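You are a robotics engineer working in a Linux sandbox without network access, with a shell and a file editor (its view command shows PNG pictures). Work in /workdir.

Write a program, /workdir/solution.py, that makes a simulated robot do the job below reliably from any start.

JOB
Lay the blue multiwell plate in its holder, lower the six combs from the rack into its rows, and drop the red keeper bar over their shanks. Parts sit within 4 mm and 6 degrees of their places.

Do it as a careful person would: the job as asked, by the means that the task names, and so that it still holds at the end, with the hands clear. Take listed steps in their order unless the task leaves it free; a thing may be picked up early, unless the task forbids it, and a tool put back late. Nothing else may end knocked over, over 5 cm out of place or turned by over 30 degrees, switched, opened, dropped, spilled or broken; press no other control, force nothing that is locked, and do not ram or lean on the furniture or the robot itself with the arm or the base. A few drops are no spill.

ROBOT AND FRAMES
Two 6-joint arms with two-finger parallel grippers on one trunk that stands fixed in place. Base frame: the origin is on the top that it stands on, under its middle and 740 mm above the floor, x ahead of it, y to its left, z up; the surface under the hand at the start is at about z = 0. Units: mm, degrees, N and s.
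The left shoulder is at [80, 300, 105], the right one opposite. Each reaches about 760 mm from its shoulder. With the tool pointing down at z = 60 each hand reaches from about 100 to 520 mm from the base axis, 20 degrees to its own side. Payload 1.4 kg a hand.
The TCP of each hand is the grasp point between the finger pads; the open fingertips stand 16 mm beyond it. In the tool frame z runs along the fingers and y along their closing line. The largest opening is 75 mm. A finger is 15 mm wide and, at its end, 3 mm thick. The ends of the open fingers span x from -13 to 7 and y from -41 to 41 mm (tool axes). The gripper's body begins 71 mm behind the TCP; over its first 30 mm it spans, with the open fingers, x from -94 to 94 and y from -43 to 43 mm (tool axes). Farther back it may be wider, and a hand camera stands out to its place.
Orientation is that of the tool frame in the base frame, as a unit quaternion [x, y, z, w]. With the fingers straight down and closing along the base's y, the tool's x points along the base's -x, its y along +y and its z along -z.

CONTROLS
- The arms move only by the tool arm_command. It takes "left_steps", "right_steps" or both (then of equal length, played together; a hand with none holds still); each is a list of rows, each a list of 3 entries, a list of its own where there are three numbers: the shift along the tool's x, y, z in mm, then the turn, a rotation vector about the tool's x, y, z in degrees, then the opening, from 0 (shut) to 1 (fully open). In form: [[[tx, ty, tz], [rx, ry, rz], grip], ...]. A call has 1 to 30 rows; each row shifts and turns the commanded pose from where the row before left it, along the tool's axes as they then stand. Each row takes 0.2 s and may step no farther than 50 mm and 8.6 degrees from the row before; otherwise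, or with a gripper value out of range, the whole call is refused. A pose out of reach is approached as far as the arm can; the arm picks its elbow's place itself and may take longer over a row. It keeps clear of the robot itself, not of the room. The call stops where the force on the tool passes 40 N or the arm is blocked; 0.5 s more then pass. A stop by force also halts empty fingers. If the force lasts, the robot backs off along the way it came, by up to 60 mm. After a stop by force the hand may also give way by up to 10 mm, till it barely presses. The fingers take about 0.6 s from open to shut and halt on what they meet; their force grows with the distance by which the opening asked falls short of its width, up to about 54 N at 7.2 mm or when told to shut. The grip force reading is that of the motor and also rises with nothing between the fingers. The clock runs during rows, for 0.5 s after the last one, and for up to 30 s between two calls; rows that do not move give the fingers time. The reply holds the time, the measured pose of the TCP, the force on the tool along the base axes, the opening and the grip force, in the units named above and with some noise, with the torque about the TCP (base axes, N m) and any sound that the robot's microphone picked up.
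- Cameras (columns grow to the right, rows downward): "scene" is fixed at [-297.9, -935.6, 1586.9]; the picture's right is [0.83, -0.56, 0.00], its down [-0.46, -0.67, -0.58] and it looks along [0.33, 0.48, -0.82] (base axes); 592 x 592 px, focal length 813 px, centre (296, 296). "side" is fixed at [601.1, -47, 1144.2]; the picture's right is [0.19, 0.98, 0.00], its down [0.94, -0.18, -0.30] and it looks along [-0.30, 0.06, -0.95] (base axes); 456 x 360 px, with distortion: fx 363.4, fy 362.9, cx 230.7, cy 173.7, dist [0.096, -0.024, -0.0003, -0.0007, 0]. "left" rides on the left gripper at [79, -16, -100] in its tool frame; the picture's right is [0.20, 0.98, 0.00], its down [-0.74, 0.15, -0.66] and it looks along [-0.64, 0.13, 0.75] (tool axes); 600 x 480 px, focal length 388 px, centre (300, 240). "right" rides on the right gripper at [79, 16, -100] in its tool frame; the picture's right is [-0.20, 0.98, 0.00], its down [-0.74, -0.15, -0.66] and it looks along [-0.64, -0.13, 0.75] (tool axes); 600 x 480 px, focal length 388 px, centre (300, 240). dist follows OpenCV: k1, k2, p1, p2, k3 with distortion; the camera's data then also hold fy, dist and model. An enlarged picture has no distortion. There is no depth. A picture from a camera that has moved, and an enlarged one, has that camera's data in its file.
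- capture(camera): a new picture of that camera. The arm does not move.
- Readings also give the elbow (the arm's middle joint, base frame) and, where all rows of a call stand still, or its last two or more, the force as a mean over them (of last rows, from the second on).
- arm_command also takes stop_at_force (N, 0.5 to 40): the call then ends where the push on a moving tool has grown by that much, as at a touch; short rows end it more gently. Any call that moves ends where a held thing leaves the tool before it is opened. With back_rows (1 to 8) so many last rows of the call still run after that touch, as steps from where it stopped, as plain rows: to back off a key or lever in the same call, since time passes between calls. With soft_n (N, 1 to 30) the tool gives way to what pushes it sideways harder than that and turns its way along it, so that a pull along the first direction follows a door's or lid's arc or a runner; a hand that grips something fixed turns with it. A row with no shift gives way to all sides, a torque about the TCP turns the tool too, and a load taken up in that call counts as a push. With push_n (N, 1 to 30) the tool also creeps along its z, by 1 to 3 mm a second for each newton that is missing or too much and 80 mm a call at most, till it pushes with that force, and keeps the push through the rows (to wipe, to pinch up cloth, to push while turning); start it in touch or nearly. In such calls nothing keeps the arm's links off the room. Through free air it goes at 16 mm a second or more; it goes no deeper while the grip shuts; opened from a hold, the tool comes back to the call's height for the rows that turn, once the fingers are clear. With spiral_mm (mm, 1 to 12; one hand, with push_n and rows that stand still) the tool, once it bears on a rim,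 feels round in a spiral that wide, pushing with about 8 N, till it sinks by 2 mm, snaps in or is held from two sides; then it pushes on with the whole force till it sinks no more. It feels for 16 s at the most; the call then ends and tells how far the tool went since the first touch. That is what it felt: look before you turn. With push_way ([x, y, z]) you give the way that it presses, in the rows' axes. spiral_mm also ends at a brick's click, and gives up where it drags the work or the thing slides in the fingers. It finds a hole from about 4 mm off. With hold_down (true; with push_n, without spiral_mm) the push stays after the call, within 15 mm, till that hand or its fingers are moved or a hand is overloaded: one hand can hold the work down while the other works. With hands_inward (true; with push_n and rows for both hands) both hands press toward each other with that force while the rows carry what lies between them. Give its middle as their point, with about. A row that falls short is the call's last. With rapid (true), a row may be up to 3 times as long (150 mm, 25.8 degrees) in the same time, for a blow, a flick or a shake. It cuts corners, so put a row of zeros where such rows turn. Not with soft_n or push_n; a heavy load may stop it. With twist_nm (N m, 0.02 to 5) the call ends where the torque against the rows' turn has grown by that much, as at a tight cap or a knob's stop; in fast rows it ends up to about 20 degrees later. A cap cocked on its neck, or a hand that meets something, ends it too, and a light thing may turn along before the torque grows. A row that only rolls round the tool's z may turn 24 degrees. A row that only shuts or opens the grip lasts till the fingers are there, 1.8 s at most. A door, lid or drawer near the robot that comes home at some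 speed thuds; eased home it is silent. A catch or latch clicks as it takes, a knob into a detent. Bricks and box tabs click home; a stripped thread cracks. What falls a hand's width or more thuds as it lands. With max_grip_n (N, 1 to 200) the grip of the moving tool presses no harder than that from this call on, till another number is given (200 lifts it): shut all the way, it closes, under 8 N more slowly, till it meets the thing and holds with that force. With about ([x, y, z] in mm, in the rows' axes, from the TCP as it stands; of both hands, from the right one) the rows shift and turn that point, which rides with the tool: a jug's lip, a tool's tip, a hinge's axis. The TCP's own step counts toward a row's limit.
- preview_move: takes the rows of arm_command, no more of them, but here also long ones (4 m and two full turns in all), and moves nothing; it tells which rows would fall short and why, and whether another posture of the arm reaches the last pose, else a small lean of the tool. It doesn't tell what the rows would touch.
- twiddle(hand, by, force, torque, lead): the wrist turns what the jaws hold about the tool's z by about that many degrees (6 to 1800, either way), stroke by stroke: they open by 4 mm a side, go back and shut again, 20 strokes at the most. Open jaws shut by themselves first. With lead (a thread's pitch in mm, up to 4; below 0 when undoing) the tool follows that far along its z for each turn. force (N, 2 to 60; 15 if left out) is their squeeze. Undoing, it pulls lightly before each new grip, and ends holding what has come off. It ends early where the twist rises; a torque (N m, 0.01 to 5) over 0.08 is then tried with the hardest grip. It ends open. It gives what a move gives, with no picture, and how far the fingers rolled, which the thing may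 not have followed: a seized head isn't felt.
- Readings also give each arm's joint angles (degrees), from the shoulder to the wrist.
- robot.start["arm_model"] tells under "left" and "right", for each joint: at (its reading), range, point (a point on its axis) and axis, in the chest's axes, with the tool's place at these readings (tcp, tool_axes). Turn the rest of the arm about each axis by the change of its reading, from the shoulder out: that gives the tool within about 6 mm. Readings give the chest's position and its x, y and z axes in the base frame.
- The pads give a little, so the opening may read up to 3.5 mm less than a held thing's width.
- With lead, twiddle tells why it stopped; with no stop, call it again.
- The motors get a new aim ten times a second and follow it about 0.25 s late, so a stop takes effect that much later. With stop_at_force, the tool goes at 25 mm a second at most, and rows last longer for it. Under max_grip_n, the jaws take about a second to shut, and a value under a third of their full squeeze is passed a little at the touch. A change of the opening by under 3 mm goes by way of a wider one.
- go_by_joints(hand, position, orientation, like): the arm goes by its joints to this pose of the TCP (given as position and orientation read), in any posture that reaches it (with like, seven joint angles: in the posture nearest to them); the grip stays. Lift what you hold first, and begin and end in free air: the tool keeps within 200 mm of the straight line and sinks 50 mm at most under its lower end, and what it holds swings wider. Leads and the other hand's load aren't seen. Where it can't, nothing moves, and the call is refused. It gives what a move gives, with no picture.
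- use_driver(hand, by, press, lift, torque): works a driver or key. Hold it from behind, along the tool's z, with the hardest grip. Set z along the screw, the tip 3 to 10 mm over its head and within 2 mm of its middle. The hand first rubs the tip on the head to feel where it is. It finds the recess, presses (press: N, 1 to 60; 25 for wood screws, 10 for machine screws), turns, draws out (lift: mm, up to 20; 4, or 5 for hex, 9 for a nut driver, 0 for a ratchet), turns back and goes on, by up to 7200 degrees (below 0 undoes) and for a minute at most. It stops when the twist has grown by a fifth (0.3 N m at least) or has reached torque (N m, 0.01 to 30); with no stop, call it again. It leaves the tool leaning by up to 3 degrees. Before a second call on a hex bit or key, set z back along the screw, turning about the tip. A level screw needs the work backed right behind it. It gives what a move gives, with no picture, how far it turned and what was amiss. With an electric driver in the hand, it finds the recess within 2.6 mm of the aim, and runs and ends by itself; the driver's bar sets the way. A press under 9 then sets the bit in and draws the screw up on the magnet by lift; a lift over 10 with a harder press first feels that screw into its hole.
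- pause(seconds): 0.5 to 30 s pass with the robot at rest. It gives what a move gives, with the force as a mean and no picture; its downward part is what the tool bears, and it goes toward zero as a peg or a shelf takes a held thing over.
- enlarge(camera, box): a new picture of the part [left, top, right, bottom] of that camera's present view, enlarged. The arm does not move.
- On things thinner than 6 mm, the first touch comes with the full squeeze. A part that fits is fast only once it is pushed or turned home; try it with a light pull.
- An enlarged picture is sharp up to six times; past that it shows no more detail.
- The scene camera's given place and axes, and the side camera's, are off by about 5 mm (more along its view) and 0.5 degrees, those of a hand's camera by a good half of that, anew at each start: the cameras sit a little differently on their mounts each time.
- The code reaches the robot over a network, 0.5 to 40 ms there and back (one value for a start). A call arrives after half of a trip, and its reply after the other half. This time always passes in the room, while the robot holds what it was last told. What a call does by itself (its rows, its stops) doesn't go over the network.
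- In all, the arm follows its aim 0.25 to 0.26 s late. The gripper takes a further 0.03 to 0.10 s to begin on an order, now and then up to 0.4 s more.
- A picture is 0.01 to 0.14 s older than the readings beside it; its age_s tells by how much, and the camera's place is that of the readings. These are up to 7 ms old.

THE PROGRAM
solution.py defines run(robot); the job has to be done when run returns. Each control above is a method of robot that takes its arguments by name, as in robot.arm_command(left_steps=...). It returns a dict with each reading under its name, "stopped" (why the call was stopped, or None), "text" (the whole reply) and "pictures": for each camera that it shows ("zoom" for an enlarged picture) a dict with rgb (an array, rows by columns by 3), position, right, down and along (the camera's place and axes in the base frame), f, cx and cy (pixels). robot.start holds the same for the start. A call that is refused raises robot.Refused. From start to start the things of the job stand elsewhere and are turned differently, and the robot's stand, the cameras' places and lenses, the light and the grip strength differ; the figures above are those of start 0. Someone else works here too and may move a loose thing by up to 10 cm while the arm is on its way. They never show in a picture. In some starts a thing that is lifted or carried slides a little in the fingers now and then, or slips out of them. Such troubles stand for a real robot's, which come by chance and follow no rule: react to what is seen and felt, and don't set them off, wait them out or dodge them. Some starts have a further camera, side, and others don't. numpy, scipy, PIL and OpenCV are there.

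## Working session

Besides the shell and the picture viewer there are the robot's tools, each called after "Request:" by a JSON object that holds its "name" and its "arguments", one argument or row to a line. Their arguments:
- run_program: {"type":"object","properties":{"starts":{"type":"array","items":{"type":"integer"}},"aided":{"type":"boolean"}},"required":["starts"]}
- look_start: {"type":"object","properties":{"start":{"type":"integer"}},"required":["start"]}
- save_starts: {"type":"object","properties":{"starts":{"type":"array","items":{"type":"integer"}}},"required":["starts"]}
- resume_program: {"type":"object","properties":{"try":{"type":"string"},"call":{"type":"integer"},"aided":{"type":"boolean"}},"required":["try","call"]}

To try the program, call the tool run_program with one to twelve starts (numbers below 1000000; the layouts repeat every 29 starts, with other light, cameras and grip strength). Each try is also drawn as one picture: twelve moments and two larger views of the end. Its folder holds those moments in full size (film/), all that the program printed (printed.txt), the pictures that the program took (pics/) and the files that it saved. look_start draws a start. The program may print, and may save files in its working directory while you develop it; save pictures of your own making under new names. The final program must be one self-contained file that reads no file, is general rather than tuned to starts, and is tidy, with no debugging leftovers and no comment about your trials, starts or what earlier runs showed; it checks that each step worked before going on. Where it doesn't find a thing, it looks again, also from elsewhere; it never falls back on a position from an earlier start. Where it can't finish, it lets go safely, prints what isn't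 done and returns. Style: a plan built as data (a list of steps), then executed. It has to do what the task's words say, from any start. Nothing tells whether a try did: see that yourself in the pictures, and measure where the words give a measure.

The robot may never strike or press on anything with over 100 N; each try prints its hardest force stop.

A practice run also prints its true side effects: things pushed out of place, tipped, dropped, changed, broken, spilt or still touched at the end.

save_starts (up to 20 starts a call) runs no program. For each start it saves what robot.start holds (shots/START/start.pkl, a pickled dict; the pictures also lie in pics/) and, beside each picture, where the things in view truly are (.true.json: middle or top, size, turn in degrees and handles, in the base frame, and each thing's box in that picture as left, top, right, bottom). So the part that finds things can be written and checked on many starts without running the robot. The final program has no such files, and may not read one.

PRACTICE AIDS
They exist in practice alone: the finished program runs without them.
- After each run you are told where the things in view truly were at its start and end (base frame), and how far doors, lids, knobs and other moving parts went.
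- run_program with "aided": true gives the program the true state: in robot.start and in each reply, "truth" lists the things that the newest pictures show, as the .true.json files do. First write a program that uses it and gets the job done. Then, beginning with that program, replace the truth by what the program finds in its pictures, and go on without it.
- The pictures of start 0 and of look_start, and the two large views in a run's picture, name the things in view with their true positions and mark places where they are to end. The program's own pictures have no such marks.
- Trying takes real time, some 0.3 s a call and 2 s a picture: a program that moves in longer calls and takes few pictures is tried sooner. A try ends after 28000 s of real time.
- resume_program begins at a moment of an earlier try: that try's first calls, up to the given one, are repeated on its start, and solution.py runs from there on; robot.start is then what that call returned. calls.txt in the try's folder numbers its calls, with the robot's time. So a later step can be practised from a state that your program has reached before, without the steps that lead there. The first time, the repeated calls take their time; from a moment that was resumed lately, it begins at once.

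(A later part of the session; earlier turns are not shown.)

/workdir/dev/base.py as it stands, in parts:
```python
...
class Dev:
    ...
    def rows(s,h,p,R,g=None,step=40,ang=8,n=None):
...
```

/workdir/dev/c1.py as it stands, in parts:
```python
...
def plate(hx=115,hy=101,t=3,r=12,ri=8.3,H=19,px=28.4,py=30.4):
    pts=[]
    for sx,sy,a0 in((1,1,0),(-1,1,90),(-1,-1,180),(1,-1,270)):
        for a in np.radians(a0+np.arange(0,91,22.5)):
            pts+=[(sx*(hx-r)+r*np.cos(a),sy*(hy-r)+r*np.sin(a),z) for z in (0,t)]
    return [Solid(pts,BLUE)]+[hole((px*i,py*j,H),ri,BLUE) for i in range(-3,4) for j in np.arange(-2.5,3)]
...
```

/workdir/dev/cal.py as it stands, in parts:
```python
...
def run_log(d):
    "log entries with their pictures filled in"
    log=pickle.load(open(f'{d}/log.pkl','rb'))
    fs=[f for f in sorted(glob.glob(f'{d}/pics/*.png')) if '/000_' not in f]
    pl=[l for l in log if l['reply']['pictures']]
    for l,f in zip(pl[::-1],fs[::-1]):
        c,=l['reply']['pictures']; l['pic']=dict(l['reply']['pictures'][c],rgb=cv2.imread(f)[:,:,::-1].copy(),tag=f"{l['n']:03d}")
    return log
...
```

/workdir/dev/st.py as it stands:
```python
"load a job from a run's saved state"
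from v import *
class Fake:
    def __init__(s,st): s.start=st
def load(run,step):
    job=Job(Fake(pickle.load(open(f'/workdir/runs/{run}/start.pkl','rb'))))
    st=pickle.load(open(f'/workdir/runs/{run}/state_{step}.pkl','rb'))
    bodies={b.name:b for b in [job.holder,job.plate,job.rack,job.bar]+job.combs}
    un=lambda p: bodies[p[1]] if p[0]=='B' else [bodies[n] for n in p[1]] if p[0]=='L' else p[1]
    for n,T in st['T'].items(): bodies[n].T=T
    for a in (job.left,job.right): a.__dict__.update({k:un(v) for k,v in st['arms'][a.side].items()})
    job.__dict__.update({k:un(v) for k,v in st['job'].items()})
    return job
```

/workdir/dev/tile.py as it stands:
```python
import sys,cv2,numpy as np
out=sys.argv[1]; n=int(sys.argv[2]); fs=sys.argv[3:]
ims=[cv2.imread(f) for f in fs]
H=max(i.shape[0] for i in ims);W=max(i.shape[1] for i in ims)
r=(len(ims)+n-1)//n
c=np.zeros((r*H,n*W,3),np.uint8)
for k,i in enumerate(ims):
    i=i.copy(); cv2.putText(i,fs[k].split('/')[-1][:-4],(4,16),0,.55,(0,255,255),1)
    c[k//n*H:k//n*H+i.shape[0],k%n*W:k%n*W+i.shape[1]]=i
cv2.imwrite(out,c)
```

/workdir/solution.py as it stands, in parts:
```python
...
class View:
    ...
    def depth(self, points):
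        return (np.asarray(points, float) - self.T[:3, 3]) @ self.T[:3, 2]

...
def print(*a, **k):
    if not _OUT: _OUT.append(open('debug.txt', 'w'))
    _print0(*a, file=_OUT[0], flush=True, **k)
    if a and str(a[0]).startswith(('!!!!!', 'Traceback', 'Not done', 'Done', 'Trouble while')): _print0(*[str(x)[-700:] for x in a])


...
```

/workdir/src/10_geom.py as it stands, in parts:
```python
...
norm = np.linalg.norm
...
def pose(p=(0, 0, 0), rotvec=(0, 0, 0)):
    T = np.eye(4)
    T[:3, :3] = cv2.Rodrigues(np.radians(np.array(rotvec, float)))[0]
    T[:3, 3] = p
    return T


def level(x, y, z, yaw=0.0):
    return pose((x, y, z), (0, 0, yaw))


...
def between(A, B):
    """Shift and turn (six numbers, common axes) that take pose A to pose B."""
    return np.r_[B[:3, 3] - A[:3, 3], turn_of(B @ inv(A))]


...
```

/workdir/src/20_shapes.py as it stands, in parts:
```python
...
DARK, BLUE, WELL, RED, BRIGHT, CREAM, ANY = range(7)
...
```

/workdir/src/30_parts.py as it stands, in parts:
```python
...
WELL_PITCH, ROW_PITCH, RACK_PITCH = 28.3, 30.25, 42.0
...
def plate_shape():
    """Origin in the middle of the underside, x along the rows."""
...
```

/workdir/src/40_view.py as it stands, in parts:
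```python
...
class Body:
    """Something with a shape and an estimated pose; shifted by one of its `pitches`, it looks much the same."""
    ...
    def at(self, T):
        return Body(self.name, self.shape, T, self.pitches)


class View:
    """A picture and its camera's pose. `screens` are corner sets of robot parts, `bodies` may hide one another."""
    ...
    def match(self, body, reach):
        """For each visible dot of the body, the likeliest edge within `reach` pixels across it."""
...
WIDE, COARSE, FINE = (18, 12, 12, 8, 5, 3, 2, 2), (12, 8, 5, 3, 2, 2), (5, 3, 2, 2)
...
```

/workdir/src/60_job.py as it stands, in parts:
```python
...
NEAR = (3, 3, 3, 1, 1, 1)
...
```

View /workdir/v/t.png

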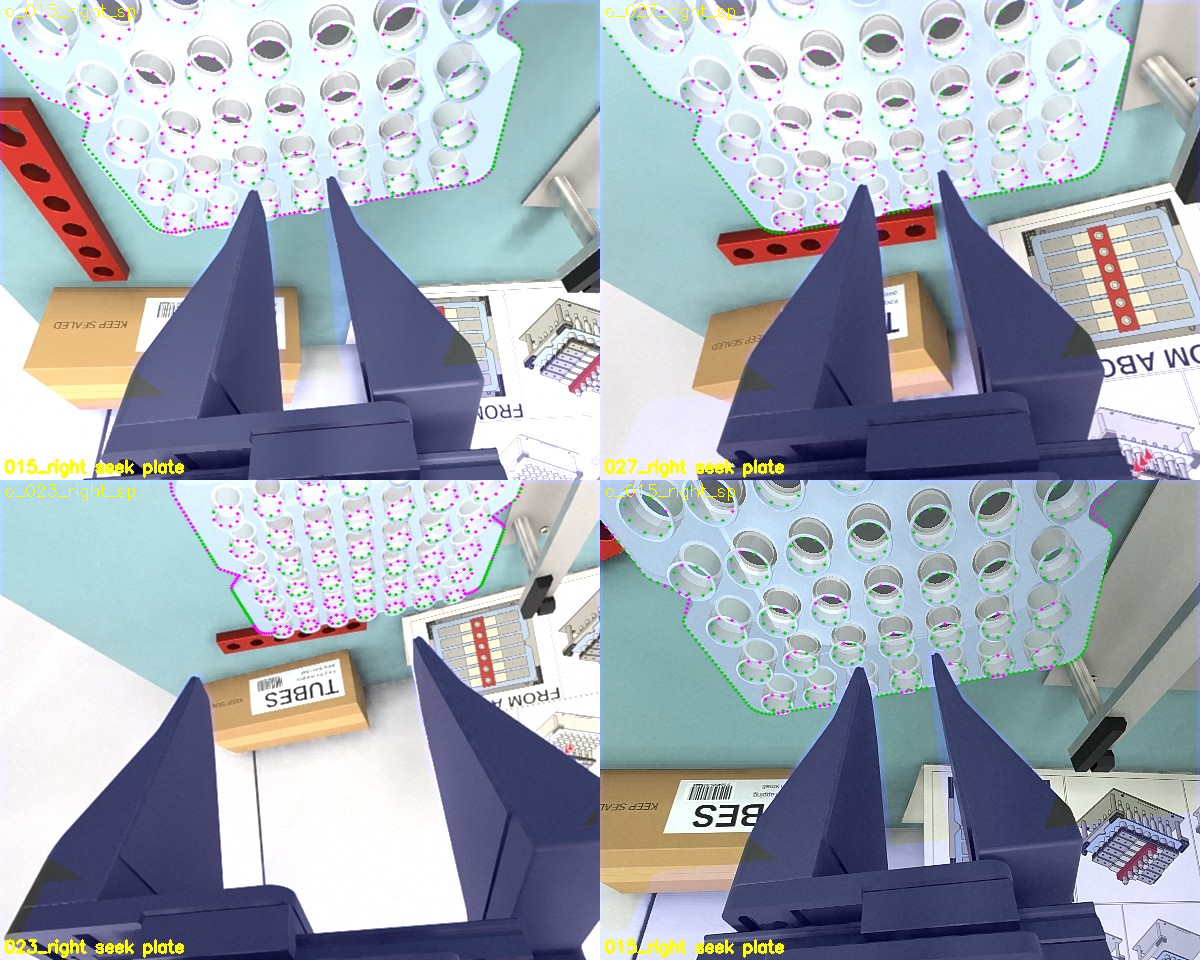

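```bash
cd /workdir && cat dev/holdset.py dev/cal.py dev/ed.py && cat dev/replay.py && nproc && ls runs
```

```text
"collect own-camera pictures of held parts from logged runs"
from cal import *
from st import load
import re,sys
out=[]
for d in sorted(glob.glob('/workdir/runs/01[4-9]_start*')):
    run=d.split('/')[-1]
    if not os.path.exists(d+'/state_2.pkl'): continue
    log=run_log(d); by={e['n']:e for e in log}
    st=pickle.load(open(d+'/state_2.pkl','rb'))
    job=Job(type('F',(),dict(start=pickle.load(open(d+'/start.pkl','rb'))))())
    arms={'l':job.left,'r':job.right}
    for a in arms.values(): a.mount=st['arms'][a.side]['mount'][1]
    lastT={}; held={}; gap={}
    for line in open(d+'/debug.txt'):
        m=re.match(r'      (comb \d|plate|keeper bar) \[(\S+) (\S+) (\S+) \| (\S+) (\S+) (\S+)\]',line)
        if m:
            v=[float(x) for x in m.groups()[1:]]; lastT[m[1]]=level(*v[:3],v[5])@pose(rotvec=(v[3],v[4],0)); last=m[1]; continue
        m=re.match(r'\s*(\d+) t=\S+ ([lr]) at',line)
        if m:
            e=by[int(m[1])]; a=arms[m[2]]; rows=e['args'][a.side+'_steps']
            if 'arm' not in e: continue
            a.q,a.error,a.weight=e['arm']['q'],e['arm']['error'],e['arm']['weight']; a.gap=e['reply'][a.side+'_finger_gap']
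            if rows[-1][2]==0 and m[2] not in held: held[m[2]]=(last,inv(a.true())@lastT[last],int(m[1]))
            if rows[-1][2]>0: held.pop(m[2],None)
            continue
        m=re.match(r'   fit (\d+)_(left|right): (comb \d|plate|keeper bar) \d+/\S+ \| cam $',line.rstrip('\n'))
        if m and m[2][0] in held and held[m[2][0]][0]==m[3] and 'pic' in by[int(m[1])]:
            e=by[int(m[1])]; a=arms[m[2][0]]
            ts=[t for t in e['reply'].get('truth') or [] if m[3].split()[0] in t['name'] and 'case' not in t['name']]
            T=a.true(); P=T@held[m[2][0]][1]
            t=min(ts,key=lambda t:norm(apply(P,(0,0,70))-t['centre'])) if ts else None
            pic=dict(e['pic']); pic.pop('rgb')
            f=f'/workdir/v/hold/{run}_{m[1]}.png'; os.makedirs('/workdir/v/hold',exist_ok=True); cv2.imwrite(f,e['pic']['rgb'][:,:,::-1])
            out.append(dict(run=run,n=int(m[1]),name=m[3],take=held[m[2][0]][2],held=held[m[2][0]][1],T=T,mount=a.mount,gap=a.gap,pic=pic,file=f,truth=t,screens=a.screens()[:4]))
pickle.dump(out,open('/workdir/v/hold.pkl','wb')); print(len(out))
from v import *
def run_log(d):
    "log entries with their pictures filled in"
    log=pickle.load(open(f'{d}/log.pkl','rb'))
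    fs=[f for f in sorted(glob.glob(f'{d}/pics/*.png')) if '/000_' not in f]
    pl=[l for l in log if l['reply']['pictures']]
    for l,f in zip(pl[::-1],fs[::-1]):
        c,=l['reply']['pictures']; l['pic']=dict(l['reply']['pictures'][c],rgb=cv2.imread(f)[:,:,::-1].copy(),tag=f"{l['n']:03d}")
    return log
def gn(groups,bodies,makers,par,prior,reaches,bslack,fixed=()):
    """groups: lists of views sharing one pose; bodies: name->Body; makers: name->f(par)"""
    ks=[k for k in par if k not in fixed]; par0=dict(par); anch={n:b.T for n,b in bodies.items()}
    for reach in reaches:
        for n,b in bodies.items(): b.shape=makers[n](par)
        alts={n:{k:makers[n]({**par,k:par[k]+.02}) for k in ks if k[0]==n[0]} for n in bodies}
        N=len(ks)+6*len(groups)+6*len(bodies); H=np.zeros((N,N)); g=np.zeros(N); stats={}
        for i,k in enumerate(ks): H[i,i]+=1/prior**2; g[i]+=(par0[k]-par[k])/prior**2
        for gi,vs in enumerate(groups):
            o=len(ks)+6*gi; H[o:o+6,o:o+6]+=np.eye(6)*1e-3
            for v in vs:
                for bi,(n,b) in enumerate(bodies.items()):
                    if getattr(v,'only',None) and n not in v.only: continue
                    p,t,nn,s=v.match(b,reach)
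                    if not len(p): continue
                    W=apply(b.T,p); px=v.project(W); e=((t-px)*nn).sum(1); w=.3*s/(1+(e/(.4*reach))**2)**2
                    q=(W-v.T[:3,3])@v.T[:3,:3]; sl=np.c_[nn,-(nn*q[:,:2]).sum(1)/q[:,2]]*v.f/q[:,2:]@v.T[:3,:3].T
                    J=np.zeros((len(p),N)); J[:,o:o+6]=-np.c_[sl,np.radians(np.cross(W-v.T[:3,3],sl))]
                    ob=len(ks)+6*len(groups)+6*bi; J[:,ob:ob+6]=np.c_[sl,np.radians(np.cross(W-b.T[:3,3],sl))]
                    eye=apply(inv(b.T),v.T[:3,3])
                    for k,a in alts[n].items():
                        qq=np.vstack([z.outline(eye)[0] for z in a if z.look is not None]); dd,i=cKDTree(qq).query(p)
                        J[:,ks.index(k)]=((np.where(dd[:,None]<.15,qq[i]-p,0)@b.T[:3,:3].T)*sl).sum(1)/.02
                    H+=J.T@(J*w[:,None]); g+=J.T@(w*e); st=stats.setdefault(n,[0,0]); st[0]+=((s>.2)&(np.abs(e)<1.2)).sum(); st[1]+=len(p)
        for bi,(n,b) in enumerate(bodies.items()):
            ob=len(ks)+6*len(groups)+6*bi; K=np.diag(1/np.square(bslack[n])); H[ob:ob+6,ob:ob+6]+=K; g[ob:ob+6]+=K@between(b.T,anch[n])
        d=np.linalg.solve(H,g)
        for i,k in enumerate(ks): par[k]+=d[i]
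        for gi,vs in enumerate(groups):
            T=moved(vs[0].T,d[len(ks)+6*gi:][:6])
            for v in vs: v.T=T
        for bi,b in enumerate(bodies.values()): b.T=moved(b.T,d[len(ks)+6*len(groups)+6*bi:][:6])
        print(reach,{n:round(a/b,2) for n,(a,b) in stats.items()},flush=True)
    sd=np.sqrt(np.diag(inv(H)))
    print(' '.join(f'{k}={par[k]:.2f}({s:.2f})' for k,s in zip(ks,sd)))
    for n,b in bodies.items(): b.shape=makers[n](par); print(n,b.T[:3,3],turn_of(level(0,0,0,-yaw_of(b.T))@b.T),round(yaw_of(b.T),2))
    return par
def mk_holder(P):
    g=lambda k:P['h'+k]; X,Y=g('X'),g('Y')
    shape=[Solid(box(-g('BX'),g('BX'),-g('BY'),g('BY'),-g('H')-g('bt'),-g('H')),BRIGHT,spacing=10)]
    sec=((0,0),(g('wb'),0),(g('wb'),g('hv')),(g('wt'),g('hb')),(0,g('hb')))
    for v in(-1,1):
        shape.append(Solid(box(-X,X,g('RY')*v,Y*v,-g('t'),0),ANY,spacing=10))
        for u in(-1,1):
            shape+=[Solid([(u*x,v*(Y-w),z) for x in(g('L'),X) for w,z in sec],DARK,spacing=4),
                    Solid([(u*(X-w),v*y,z) for y in(g('S'),g('S2')) for w,z in sec],DARK,spacing=4),
                    Solid(circle(g('PX')*u,g('PY')*v,-g('H'),g('pr'))+circle(g('PX')*u,g('PY')*v,-g('t'),g('pr')),ANY,joined=(-g('t'),),spacing=10)]
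    return shape
def mk_plate(P):
    g=lambda k:P['p'+k]
    wells=[hole((g('px')*i,g('py')*j,g('H')),g('ri'),BLUE,count=12) for i in SEVEN for j in SIX]
    wells+=[Solid(circle(g('px')*i,g('py')*j,g('z1'),g('ro'),12)+circle(g('px')*i,g('py')*j,g('H')-1,g('ro'),12)) for i in SEVEN for j in SIX]
    wells+=[hole((g('px')*i,g('py')*j,g('z1')),g('ro'),BLUE,count=12) for i in SEVEN for j in SIX]
    return [Solid(slab(g('hx'),g('hy'),0,g('z1'),g('r')),BLUE,spacing=4)]+wells
def mk_comb(P):
    g=lambda k:P['c'+k]; hx,hy=g('hx'),g('hy')
    shape=[Solid(box(-hx,hx,-hy,hy,g('c'),g('b')),DARK,capped=True),Solid(box(-hx,hx,-hy,hy,g('b'),g('a')),ANY,spacing=8),
      Solid(box(-g('bx'),g('bx'),-g('by'),g('by'),g('a'),g('bt')),CREAM,spacing=4),
      Solid(circle(0,0,g('bt'),g('r'))+circle(0,0,g('ch'),g('r'))+circle(0,0,146,g('rt')),ANY,spacing=3),Rim(circle(0,0,146,g('rt'),10),ANY)]
    shape+=[Rim(circle(x,0,g('a')+.5,g('ts'),8),ANY) for x in(-g('s1'),-g('s2'),g('s2'),g('s1'))]
    for x in g('p')*SEVEN:
        shape+=[hole((x,(hy+.4)*v,g('d')),g('rs'),DARK,(0,v,0),6) for v in(-1,1)]
    return shape
PAR=dict(hX=113.9,hY=127.6,hBX=113.7,hBY=127.5,hH=72.4,hbt=1.6,hwb=11.9,hwt=7.9,hhv=4,hhb=11,hRY=103.2,ht=8,hL=65.3,hS=103.2,hS2=115.7,hPX=84.3,hPY=116,hpr=6.2,
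 phx=115.,phy=101.,pz1=1.6,pr=14,ppx=28.4,ppy=30.4,pH=17,pri=8,pro=9.75,
 chx=99,chy=12,cc=93,cb=105,ca=108,cbx=44.5,cby=10.3,cbt=114,cr=8,cch=141,crt=4.4,cts=3,cs1=88.6,cs2=64.5,cp=28.4,cd=98.7,crs=2.3)
def edit(p,*pairs):
    p='/workdir/src/'+p; s=open(p).read()
    for a,b in pairs:
        if isinstance(a,tuple):
            i=s.index(a[0]); j=s.index(a[1],i); s=s[:i]+b+s[j:]
        else:
            assert s.count(a)==1,(s.count(a),a); s=s.replace(a,b)
    open(p,'w').write(s)
"replay a logged run with its own code, and save the job's state at each measure / sits"
import sys,os,pickle,copy
from cal import run_log
from multiprocessing import Pool
def replay(run):
    d='/workdir/runs/'+run; log=run_log(d); G={}
    exec(compile(open(d+'/solution.py').read().split('# ================================================================ dev')[0],run,'exec'),G)
    class R:
        start=pickle.load(open(d+'/start.pkl','rb')); i=0
        class Refused(Exception): pass
        def __getattr__(s,name):
            def call(**k):
                e=log[s.i]; s.i+=1
                assert e['name']==name,(run,e['n'],name)
                r=dict(e['reply'])
                if 'pic' in e: r['pictures']={c:e['pic'] for c in r['pictures']}
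                return r
            return call
    r=R(); out=[]; Job=G['Job']
    def state(job):
        B=[job.holder,job.plate,job.rack,job.bar]+job.combs
        return copy.deepcopy(dict(n=r.i,T={b.name:b.T for b in B},held={b.name:getattr(b,'held',None) for b in B},placed=[b.name for b in job.placed],fix=job.scene_fix,
            arms={a.side:{k:v for k,v in a.__dict__.items() if k not in('robot','load')} for a in (job.left,job.right)}))
    m0,s0=Job.measure,Job.sits
    def measure(job,arm,watcher,part):
        st=state(job); st.update(kind='measure',side=arm.side,part=part.name); out.append(st); m0(job,arm,watcher,part); st['result']=part.T
    def sits(job,watcher,part,goal):
        st=state(job); st.update(kind='sits',side=watcher.side,part=part.name,goal=goal); out.append(st); st['ok']=s0(job,watcher,part,goal); st['result']=part.T; return st['ok']
    Job.measure,Job.sits=measure,sits
    G['print']=lambda *a:None
    try: G['run'](r)
    except Exception as e: print(run,'broke',repr(e)[:100])
    pickle.dump(out,open(d+'/moments.pkl','wb')); return run,len(out),r.i,len(log)
if __name__=='__main__':
    with Pool(2) as p:
        for x in p.imap_unordered(replay,sys.argv[1:]): print(x,flush=True)
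2
002_start1
003_start1
004_start1
005_start1
006_start1
007_start1
007_start12
007_start2
007_start3
007_start5
007_start8
008_start1
009_start1
010_start1
011_start1
012_start1
013_start0
013_start10
013_start11
013_start2
013_start3
013_start4
013_start5
013_start6
013_start7
013_start8
014_start0
014_start10
014_start11
014_start2
014_start3
014_start4
014_start5
014_start6
014_start7
014_start8
015_start0
015_start12
015_start13
015_start15
015_start16
015_start17
015_start18
015_start19
015_start3
015_start4
015_start7
015_start8
016_start16
016_start19
016_start29
016_start30
016_start31
016_start32
016_start33
016_start34
016_start35
016_start39
016_start40
016_start7
017_start32
017_start36
017_start37
017_start41
017_start42
017_start44
017_start45
017_start47
017_start48
017_start61
017_start7
018_start36
018_start45
018_start58
018_start59
018_start60
018_start62
018_start63
018_start64
018_start65
018_start66
018_start68
018_start69
```

```bash
cd /workdir/dev && cat v.py | head -30 && cat > plateset.py <<'EOF'
"replay step 2 of logged runs; keep every view of the plate with its fitted pose"
import sys,os,pickle,copy,glob,numpy as np,cv2
from cal import run_log
from multiprocessing import Pool
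class End(BaseException): pass
def replay(run):
    d='/workdir/runs/'+run; log=run_log(d); G={}
    exec(compile(open(d+'/solution.py').read().split('# ================================================================ dev')[0],run,'exec'),G)
    class R:
        start=pickle.load(open(d+'/start.pkl','rb')); i=0
        class Refused(Exception): pass
        def __getattr__(s,name):
            def call(**k):
                e=log[s.i]; s.i+=1
                assert e['name']==name,(run,e['n'],name)
                r=dict(e['reply'])
                if 'pic' in e: r['pictures']={c:dict(e['pic'],cam=c) for c in r['pictures']}
                return r
            return call
    r=R(); out={}; a0,s0=G['adjust'],G['seek']; depth=[0]
    def keep(v,b,T,fit,kind):
        if b.name!='plate' or v.unclear is not None: return
        tag=v.picture['tag']
        if tag in out and out[tag]['share']>fit.share: return
        out[tag]=dict(run=run,tag=tag,cam=v.picture['cam'],pic=v.picture,V=v.T,T=T,free=v.free,share=fit.share,kind=kind,others={o.name:o.T for o in v.bodies if o.name!='plate'})
    def adjust(sights,slack,*a,**k):
        fits=a0(sights,slack,*a,**k)
        if not depth[0]:
            for (v,b),f in zip(sights,fits): keep(v,b,b.T,f,'fit')
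        return fits
    def seek(v,b,*a,**k):
        depth[0]+=1; T,f=s0(v,b,*a,**k); depth[0]-=1; keep(v,b,T,f,'seek'); return T,f
    G['adjust'],G['seek']=adjust,seek
    def stop(*a): raise End
    G['Job'].put=stop
    G['print']=lambda *a:None
    try: G['run'](r)
    except End: pass
    except Exception as e: print(run,'broke',repr(e)[:100])
    return list(out.values())
if __name__=='__main__':
    runs=[d.split('/')[-1] for d in sorted(glob.glob('/workdir/runs/01[5-9]_start*'))]
    with Pool(2) as p: out=sum(p.map(replay,runs,1),[])
    pickle.dump(out,open('/workdir/v/plate.pkl','wb')); print(len(out))
EOF
time OMP_NUM_THREADS=1 python plateset.py
```

```text
from u import *
import glob as _g, time
for _f in sorted(_g.glob('/workdir/src/[0-8]*.py')): exec(compile(open(_f).read(),_f,'exec'))
def draw(view,bodies,k=1,box=None,gamma=1,label=None):
    im=view.rgb[:,:,::-1].copy()
    im=(255*(im/255.)**gamma).astype(np.uint8)
    im[view.free==0,0]=np.minimum(im[view.free==0,0].astype(int)+50,255)
    im=cv2.resize(im,None,fx=k,fy=k,interpolation=cv2.INTER_CUBIC)
    for b in bodies:
        p,t,n,s=view.match(b,2)
        if not len(p): continue
        px=view.project(apply(b.T,p)); e=np.abs(((t-px)*n).sum(1))
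        for q,ok in zip(px,(s>.2)&(e<1.2)):
            cv2.circle(im,tuple(np.round(((q+.5)*k-.5)*8).astype(int)),8,(0,200,0) if ok else (255,0,255),-1,cv2.LINE_AA,3)
    if box: im=im[box[1]*k:box[3]*k,box[0]*k:box[2]*k].copy()
    if label: cv2.putText(im,str(label),(4,16),0,.55,(0,255,255),2)
    return im
def toolT(r,h):
    T=np.eye(4); T[:3,:3]=Rotation.from_quat(r[h+'_orientation']).as_matrix(); T[:3,3]=r[h+'_position']; return T
def truth(s):
    out={}
    for c in('scene','side','left','right'):
        f=f'/workdir/shots/{s}/pics/000_{c}.true.json'
        if os.path.exists(f):
            for t in json.load(open(f))['things']: out[(t['name'],tuple(t['centre']))]=t
    return list(out.values())
def named(ts,w): return [t for t in ts if w in t['name']]
STARTS=sorted(int(d) for d in os.listdir('/workdir/shots'))
def start(s): return pickle.load(open(f'/workdir/shots/{s}/start.pkl','rb'))
200
real	3m21.385s
user	6m20.311s
sys	0m4.792s
```

```bash
cd /workdir/dev && cat > p1.py <<'EOF'
from v import *
D=pickle.load(open('/workdir/v/plate.pkl','rb'))
plate=Body('plate',plate_shape())
ch0=View.channel
def mk(name):
    def channel(self,look):
        if look not in (WELL,BLUE): return ch0(self,look)
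        r,g,b=self.rgb.astype(np.float32).transpose(2,0,1); grey=(r+g+b)/3
        blue=4*(b-g)/(grey+40); br=4*(b-r)/(grey+40); L=np.log(grey+20)
        W,B=name
        return eval(W if look==WELL else B)
    return channel
opts=[('blue','blue'),('br','blue'),('blue+2*L','blue'),('blue+4*L','blue'),('blue+L','blue+L'),('blue+2*L','blue+2*L'),('br+2*L','blue+L'),('br+3*L','blue+L'),('4*np.log(b+20)','blue+L')]
res={}
for o in opts:
    View.channel=mk(o); rows=[]
    for d in D:
        v=View(d['pic'],d['V']); v.free=d['free']
        b=plate.at(d['T']); f,=adjust([(v,b)],{b:NEAR},FINE)
        dd=between(d['T'],b.T)
        w=plate.at(d['T']@pose((WELL_PITCH,0,0))); g,=adjust([(v,w)],{w:NEAR},FINE)
        w=plate.at(d['T']@level(40,45,0,20)); h,=adjust([(v,w)],{w:NEAR},FINE)
        rows.append((f.share,g.share,h.share,norm(dd[:3]),d['cam']=='zoom',d['share']))
    R=np.array(rows); res[o]=R
    for z in(0,1):
        S=R[(R[:,4]==z)&(R[:,5]>.3)]
        print(o,'zoom' if z else 'hand',len(S),'true',np.percentile(S[:,0],[0,3,10,50]).round(2).tolist(),'twin gap',np.percentile(S[:,0]-S[:,1],[0,3,10,50]).round(2).tolist(),'junk',np.percentile(S[:,2],[50,100]).round(2).tolist(),'moved',np.percentile(S[:,3],[50,90]).round(2).tolist(),flush=True)
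EOF
time OMP_NUM_THREADS=1 python p1.py
```

```text
('blue', 'blue') hand 147 true [0.36, 0.51, 0.65, 0.76] twin gap [0.15, 0.2, 0.22, 0.25] junk [0.05, 0.07] moved [0.0, 0.05]
('blue', 'blue') zoom 47 true [0.45, 0.51, 0.56, 0.73] twin gap [0.1, 0.21, 0.23, 0.28] junk [0.04, 0.08] moved [0.14, 0.48]
('br', 'blue') hand 147 true [0.48, 0.6, 0.69, 0.78] twin gap [0.17, 0.19, 0.21, 0.25] junk [0.05, 0.1] moved [0.05, 0.11]
('br', 'blue') zoom 47 true [0.46, 0.54, 0.61, 0.74] twin gap [0.1, 0.23, 0.25, 0.28] junk [0.05, 0.08] moved [0.34, 0.73]
('blue+2*L', 'blue') hand 147 true [0.24, 0.41, 0.45, 0.54] twin gap [0.1, 0.1, 0.12, 0.18] junk [0.08, 0.12] moved [0.26, 0.41]
('blue+2*L', 'blue') zoom 47 true [0.46, 0.53, 0.58, 0.8] twin gap [0.08, 0.2, 0.23, 0.29] junk [0.07, 0.11] moved [1.07, 2.05]
('blue+4*L', 'blue') hand 147 true [0.28, 0.35, 0.39, 0.47] twin gap [0.05, 0.08, 0.11, 0.17] junk [0.1, 0.14] moved [0.29, 0.47]
('blue+4*L', 'blue') zoom 47 true [0.46, 0.52, 0.58, 0.8] twin gap [0.09, 0.19, 0.23, 0.28] junk [0.09, 0.13] moved [1.13, 2.27]
('blue+L', 'blue+L') hand 147 true [0.41, 0.52, 0.56, 0.67] twin gap [0.11, 0.15, 0.18, 0.23] junk [0.07, 0.1] moved [0.19, 0.34]
('blue+L', 'blue+L') zoom 47 true [0.46, 0.54, 0.61, 0.81] twin gap [0.07, 0.22, 0.24, 0.28] junk [0.07, 0.11] moved [1.35, 2.67]
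('blue+2*L', 'blue+2*L') hand 147 true [0.33, 0.4, 0.45, 0.53] twin gap [0.07, 0.1, 0.12, 0.19] junk [0.09, 0.12] moved [0.26, 0.47]
('blue+2*L', 'blue+2*L') zoom 47 true [0.47, 0.53, 0.57, 0.82] twin gap [0.07, 0.19, 0.22, 0.28] junk [0.09, 0.15] moved [1.92, 3.31]
('br+2*L', 'blue+L') hand 147 true [0.51, 0.56, 0.58, 0.7] twin gap [0.1, 0.14, 0.17, 0.22] junk [0.08, 0.12] moved [0.22, 0.39]
('br+2*L', 'blue+L') zoom 47 true [0.48, 0.54, 0.64, 0.84] twin gap [0.08, 0.21, 0.25, 0.29] junk [0.08, 0.11] moved [1.32, 2.59]
('br+3*L', 'blue+L') hand 147 true [0.45, 0.48, 0.5, 0.6] twin gap [0.08, 0.1, 0.12, 0.19] junk [0.09, 0.13] moved [0.25, 0.44]
('br+3*L', 'blue+L') zoom 47 true [0.49, 0.54, 0.61, 0.84] twin gap [0.09, 0.19, 0.24, 0.29] junk [0.09, 0.14] moved [1.29, 2.38]
('4*np.log(b+20)', 'blue+L') hand 147 true [0.34, 0.36, 0.39, 0.47] twin gap [0.07, 0.09, 0.11, 0.16] junk [0.1, 0.14] moved [0.27, 0.44]
('4*np.log(b+20)', 'blue+L') zoom 47 true [0.48, 0.53, 0.58, 0.81] twin gap [0.07, 0.2, 0.23, 0.28] junk [0.09, 0.13] moved [1.2, 2.29]
real	1m23.910s
user	1m18.142s
sys	0m5.643s
```

```bash
cd /workdir/dev && python - <<'EOF'
s=open('p1.py').read()
i=s.index('opts=['); j=s.index('\n',i)
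s=s[:i]+"opts=[('1.5*br','blue'),('2*br','blue'),('1.5*br','1.5*blue'),('br+blue','1.5*blue'),('1.5*br+.5*L','1.5*blue'),('2*br+L','2*blue')]"+s[j:]
s+="""
R=res[opts[2]]
for i in np.argsort(R[:,0])[:12]: print(D[i]['run'],D[i]['tag'],D[i]['cam'],D[i]['kind'],R[i].round(2).tolist())
"""
open('p1.py','w').write(s)
EOF
time OMP_NUM_THREADS=1 python p1.py
```

```text
('1.5*br', 'blue') hand 147 true [0.5, 0.62, 0.69, 0.78] twin gap [0.18, 0.19, 0.21, 0.25] junk [0.06, 0.1] moved [0.05, 0.14]
('1.5*br', 'blue') zoom 47 true [0.46, 0.54, 0.62, 0.74] twin gap [0.1, 0.23, 0.24, 0.28] junk [0.05, 0.09] moved [0.39, 0.95]
('2*br', 'blue') hand 147 true [0.49, 0.63, 0.69, 0.78] twin gap [0.14, 0.18, 0.21, 0.25] junk [0.07, 0.12] moved [0.05, 0.16]
('2*br', 'blue') zoom 47 true [0.46, 0.54, 0.62, 0.74] twin gap [0.1, 0.22, 0.24, 0.28] junk [0.06, 0.09] moved [0.46, 1.03]
('1.5*br', '1.5*blue') hand 147 true [0.52, 0.64, 0.7, 0.78] twin gap [0.19, 0.2, 0.21, 0.25] junk [0.07, 0.11] moved [0.05, 0.12]
('1.5*br', '1.5*blue') zoom 47 true [0.46, 0.54, 0.62, 0.75] twin gap [0.1, 0.23, 0.24, 0.28] junk [0.06, 0.09] moved [0.37, 0.78]
('br+blue', '1.5*blue') hand 147 true [0.51, 0.6, 0.69, 0.78] twin gap [0.17, 0.19, 0.21, 0.25] junk [0.07, 0.11] moved [0.04, 0.11]
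('br+blue', '1.5*blue') zoom 47 true [0.46, 0.54, 0.61, 0.75] twin gap [0.1, 0.21, 0.23, 0.28] junk [0.06, 0.1] moved [0.37, 0.83]
('1.5*br+.5*L', '1.5*blue') hand 147 true [0.53, 0.65, 0.7, 0.8] twin gap [0.19, 0.2, 0.21, 0.25] junk [0.07, 0.11] moved [0.05, 0.11]
('1.5*br+.5*L', '1.5*blue') zoom 47 true [0.46, 0.55, 0.63, 0.77] twin gap [0.1, 0.21, 0.24, 0.29] junk [0.06, 0.09] moved [0.22, 0.65]
('2*br+L', '2*blue') hand 147 true [0.54, 0.67, 0.7, 0.8] twin gap [0.19, 0.19, 0.21, 0.25] junk [0.08, 0.13] moved [0.06, 0.13]
('2*br+L', '2*blue') zoom 47 true [0.47, 0.56, 0.65, 0.79] twin gap [0.09, 0.21, 0.24, 0.29] junk [0.07, 0.11] moved [0.38, 0.8]
017_start41 029 zoom fit [0.0, 0.01, 0.02, 0.31, 1.0, 0.0]
018_start64 033 zoom fit [0.01, 0.0, 0.01, 2.46, 1.0, 0.0]
018_start62 033 zoom fit [0.01, 0.04, 0.03, 0.51, 1.0, 0.0]
018_start69 021 zoom fit [0.03, 0.03, 0.01, 0.09, 1.0, 0.02]
018_start62 021 zoom fit [0.03, 0.06, 0.04, 1.35, 1.0, 0.01]
018_start64 025 right fit [0.07, 0.08, 0.04, 0.21, 0.0, 0.06]
015_start8 013 zoom seek [0.46, 0.13, 0.05, 0.35, 1.0, 0.46]
018_start62 023 right seek [0.52, 0.33, 0.08, 0.32, 0.0, 0.36]
018_start64 012 zoom seek [0.54, 0.31, 0.02, 0.42, 1.0, 0.54]
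018_start69 015 right seek [0.54, 0.33, 0.07, 0.15, 0.0, 0.38]
015_start19 013 zoom seek [0.55, 0.28, 0.03, 0.12, 1.0, 0.55]
016_start19 012 zoom seek [0.56, 0.28, 0.02, 0.6, 1.0, 0.55]
real	0m54.534s
user	0m50.111s
sys	0m4.389s
```

```bash
cd /workdir && cat > dev/shares.py <<'EOF'
import re,glob,sys,numpy as np,collections
S=collections.defaultdict(list)
for d in sorted(glob.glob(f'/workdir/runs/{sys.argv[1]}_start*')):
    run=d.split('/')[-1]
    for line in open(d+'/debug.txt'):
        m=re.match(r'   seek (\D+?) ?\d? in (\d+)_(\w+): (\d+)/(\S+)',line)
        if m: S[m[1],m[3]].append((float(m[5]),int(m[4]),run[1:]+':'+m[2]))
for k,v in sorted(S.items()):
    v.sort(); print(k,len(v),'median',v[len(v)//2][0],' '.join(f'{s}/{h}@{r.replace("_start","s")}' for s,h,r in v[:7]))
EOF
python dev/shares.py '01[78]'
```

```text
('comb', 'left') 281 median 0.84 0.23/63@18s45:066 0.61/110@17s36:055 0.62/116@17s36:052 0.65/115@17s36:086 0.65/116@17s36:118 0.66/119@17s36:084 0.7/134@17s32:117
('comb', 'right') 364 median 0.88 0.73/82@17s47:214 0.74/112@17s37:242 0.74/125@17s47:257 0.75/100@17s7:258 0.75/255@17s47:067 0.78/99@17s47:262 0.78/120@18s63:256
('holder', 'left') 3 median 0.87 0.84/348@17s45:016 0.87/359@17s45:021 0.88/363@17s45:011
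('holder', 'zoom') 45 median 0.83 0.69/177@17s37:005 0.7/179@17s37:010 0.75/166@17s47:010 0.76/170@17s47:005 0.76/182@18s66:005 0.78/163@17s44:010 0.78/174@17s36:005
('keeper bar', 'left') 51 median 0.97 0.88/108@18s62:312 0.93/114@18s60:305 0.93/128@17s47:314 0.95/100@18s36:320 0.95/112@17s42:286 0.95/112@18s65:288 0.95/115@18s69:280
('keeper bar', 'right') 52 median 0.99 0.06/9@17s47:283 0.83/128@17s61:266 0.83/134@17s61:269 0.85/130@17s37:266 0.85/140@17s47:301 0.85/142@17s47:294 0.86/133@17s7:282
('keeper bar', 'zoom') 22 median 1.0 0.35/60@18s64:297 0.61/28@17s44:280 0.95/190@18s59:310 0.97/194@18s66:330 0.97/195@17s36:334 0.98/196@18s36:305 0.98/196@18s68:280
('plate', 'left') 56 median 0.91 0.84/103@18s62:048 0.86/120@18s62:058 0.86/126@18s68:031 0.87/107@18s69:037 0.87/123@18s65:032 0.87/125@18s66:032 0.87/127@17s41:051
('plate', 'right') 56 median 0.78 0.36/151@18s62:023 0.38/138@18s69:015 0.49/174@18s62:027 0.49/205@18s69:023 0.54/192@18s62:015 0.57/199@18s58:015 0.59/212@18s69:027
('plate', 'zoom') 24 median 0.7 0.54/144@18s64:012 0.57/305@17s37:012 0.57/338@17s41:012 0.64/374@18s66:012 0.65/382@18s62:012 0.66/381@18s62:024 0.66/392@18s69:012
('rack', 'left') 31 median 0.78 0.48/509@18s68:045 0.52/505@18s45:046 0.55/461@18s45:073 0.57/422@18s45:063 0.6/265@18s45:240 0.63/736@17s32:047 0.65/773@17s61:046
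('rack', 'zoom') 1 median 0.67 0.67/743@18s68:046
```

```bash
cd /workdir && awk '/call 56/{f=1} f' runs/018_start45/debug.txt | cut -c1-170 | head -40; echo; grep -n -B3 -A8 'step 6 call 166' runs/018_start66/debug.txt | cut -c1-170
```

```text
!!!!! step 3 call 56: the held thing left the tool
Trouble: the left arm was stopped: stopped in row 10 (left hand): the held thing left the tool; the commanded pose is now the measured one
 57 t=74.6 l at [237.2 188.3 242.1] miss [ 0.3  0.3 -0.  -0.2 -0.2  0.1] gap 19.9 F [0.9, 0.2, 0.1]  
 58 t=76.8 l at [111.9  83.7 225.4] miss [ 2.  -1.8 -0.6 -0.7 -0.4  0. ] gap 74.9 F [1.1, 0.4, -1.5]  
 59 t=77.8 r at [ 143.9 -233.3  206.7] miss [ 1.9  1.1  0.6 -0.2 -0.2 -0.1] gap 74.9 F [-0.1, -0.3, 0.3]  
===== step 3 lower comb 1 into its row (after call 59)
   fit 060_right: holder 174/0.74 | cam [-2.9 -3.9  2.4  0.1 -0.6 -0. ]
      right error [-0.2 -1.6  0.6 -0.4 -0.   2.1 -9.  -2.1]
   fit 060_right: comb 1 60/0.19 | cam 
   fit 061_zoom: comb 1 28/0.17 | cam 
      comb 1 [324.4 -74.0 1.6 | 0.7 -0.8 -88.8] truth off [  79.4 -265.    -6.4] yaw -72.8 tilt 1
 62 t=81.7 l at [182.6 291.9 218.1] miss [ 2.5 -1.3  3.1 -0.  -0.5 -0.4] gap 74.9 F [0.8, 1.2, 0.9]  
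   seek rack in 063_left: 422/0.57 [247.3 210.8 5.7 | -1.5 -0.4 -16.2] off [-15.4 -77.7   5.7  -1.6   0.   -0.9] 4.0s
   fit 063_left: rack 432/0.58 | cam [-2.6 11.7  0.3  0.   0.1  0. ]
      rack [248.5 221.0 0.1 | -0.0 0.0 -16.2] truth off [-24.5 -71.    0.1] yaw -0.2 tilt 0
      left error [-2.3  0.4  3.   4.1 -1.3 -0.7 17.1  3.4]
 64 t=86.6 l at [190.9 126.7 220.2] miss [-0.6  1.  -1.5 -0.6  0.7  0.7] gap 39.9 F [0.3, 1.1, -2.0]  
 65 t=87.8 l at [171.7 130.2 197.3] miss [ 0.3  0.5  1.1  0.3 -0.1 -0.1] gap 39.9 F [0.5, 0.7, 1.4]  
   seek comb 1 in 066_left: 63/0.23 [220.9 136.6 45.3 | 2.2 -5.4 -20.6] off [ 1.8 16.4 37.2  0.3 -5.9 -4.3] 0.9s
!!!!! step 3 call 66: the comb 1 isn't where it was
Trouble: the comb 1 isn't where it was
 67 t=90.0 l at [172.9 130.5 223.2] miss [ 1.   0.3 -1.8  0.1  0.   0.2] gap 39.9 F [0.7, -0.2, 0.2]  
 68 t=92.0 l at [112.2  83.6 224.8] miss [ 2.3 -1.9 -1.2 -0.6 -0.5  0.5] gap 74.9 F [0.4, 1.4, -0.6]  
 69 t=93.2 r at [ 128.8 -231.6  206.9] miss [ 1.8  2.8  0.9 -0.1 -0.4  0.1] gap 74.9 F [1.0, -0.2, 0.5]  
===== step 3 lower comb 1 into its row (after call 69)
   fit 070_right: holder 205/0.80 | cam [-0.6  0.2 -0.2 -0.   0.1 -0. ]
      right error [-0.2 -1.6  0.6 -0.4 -0.1  2.1 -9.3 -1.9]
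   fit 070_right: comb 1 59/0.19 | cam 
   fit 071_zoom: comb 1 42/0.16 | cam 
      comb 1 [324.4 -71.8 1.8 | 0.8 -0.7 -88.9] truth off [  79.4 -262.9   -6.2] yaw -72.9 tilt 1
 72 t=96.3 l at [172.7 252.5 216.4] miss [ 1.8 -1.1  1.4 -0.3 -0.7  0.3] gap 74.9 F [-0.4, -0.3, 1.4]  
   seek rack in 073_left: 461/0.55 [269.8 302.9 1.0 | 1.6 0.5 -16.0] off [21.4 81.9  0.9  1.7 -0.   0.2] 2.5s
   fit 073_left: rack 454/0.54 | cam [ -0.5 -11.1   0.1   0.   -0.    0.1]
      rack [270.3 292.3 0.1 | 0.0 0.0 -15.9] truth off [-2.7  0.3  0.1] yaw 0.1 tilt 0
      left error [-2.3  0.2  3.2  3.3 -2.3  0.1 17.   3.5]
 74 t=101.0 l at [215.  194.5 222.2] miss [-1.4  0.6 -1.7 -0.1  0.6 -0.5] gap 39.9 F [1.2, 1.5, -2.1]  
 75 t=102.2 l at [197.5 197.4 202.4] miss [-0.5  1.6  2.3  0.1  0.2  0.2] gap 39.9 F [-0.4, -0.6, 1.4]  
   seek comb 1 in 076_left: 124/0.79 [237.8 182.2 6.6 | -1.6 -0.5 -15.4] off [-3.8 -9.1 -1.5 -1.7 -0.1  0.5] 0.8s
   fit 076_left: comb 1 124/0.79 | cam [-5.4 -1.1  0.3 -1.2  0.2  0. ]
      comb 1 [235.1 185.7 8.0 | -1.1 -0.0 -15.8] truth off [-8.5 -4.9  0. ] yaw 0.2 tilt 1

654-164 t=215.2 l at [398.8 311.2 142.4] miss [ 0.1  0.1  1.4  0.2 -0.2  0.3] gap 40.1 F [-0.5, -0.8, -0.8]  
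655-165 t=216.8 l at [398.9 310.9 142.3] miss [ 0.2 -0.2  1.3 -0.  -0.3  0.2] gap 15.1 F [0.0, -1.0, 1.2]  
656-166 t=219.0 l at [401.2 311.7 217.6] miss [0. 0. 0. 0. 0. 0.] gap 0.0 F [1.1, -0.5, 1.3] stopped in row 9 (left hand): the held thing left the tool; the commanded pos
657:!!!!! step 6 call 166: the held thing left the tool
658-Trouble: the left arm was stopped: stopped in row 9 (left hand): the held thing left the tool; the commanded pose is now the measured one
659-167 t=220.5 l at [402.3 312.1 222.2] miss [-0.1  0.2 -0.1  0.   0.   0. ] gap 19.9 F [0.2, 0.1, -0.2]  
660-168 t=223.3 l at [178.1 134.2 225.7] miss [ 3.1 -2.2 -0.3 -0.1 -0.3  0.4] gap 75.0 F [1.3, -1.1, 0.5]  
661-169 t=224.2 r at [ 173.6 -184.7  227.4] miss [-0.1 -1.1  1.3 -0.4 -0.  -0.1] gap 75.0 F [0.1, 0.2, 0.7]  
662-===== step 6 lower comb 4 into its row (after call 169)
663-   fit 170_right: holder 203/0.87 | cam [-0.2 -0.2  0.2  0.   0.   0. ]
664-      right error [ 0.  -0.5  0.7 -1.4  1.1 -1.  -1.5  1.2]
665-   fit 170_right: comb 4 63/0.23 | cam 
```

```bash
cd /workdir && python dev/tile.py v/t.png 2 runs/018_start45/o_063_left_sr.jpg runs/018_start45/o_073_left_sr.jpg runs/018_start68/o_045_left_sr.jpg runs/018_start64/o_297_zoom_sk.jpg
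```

```text
(no output)
```

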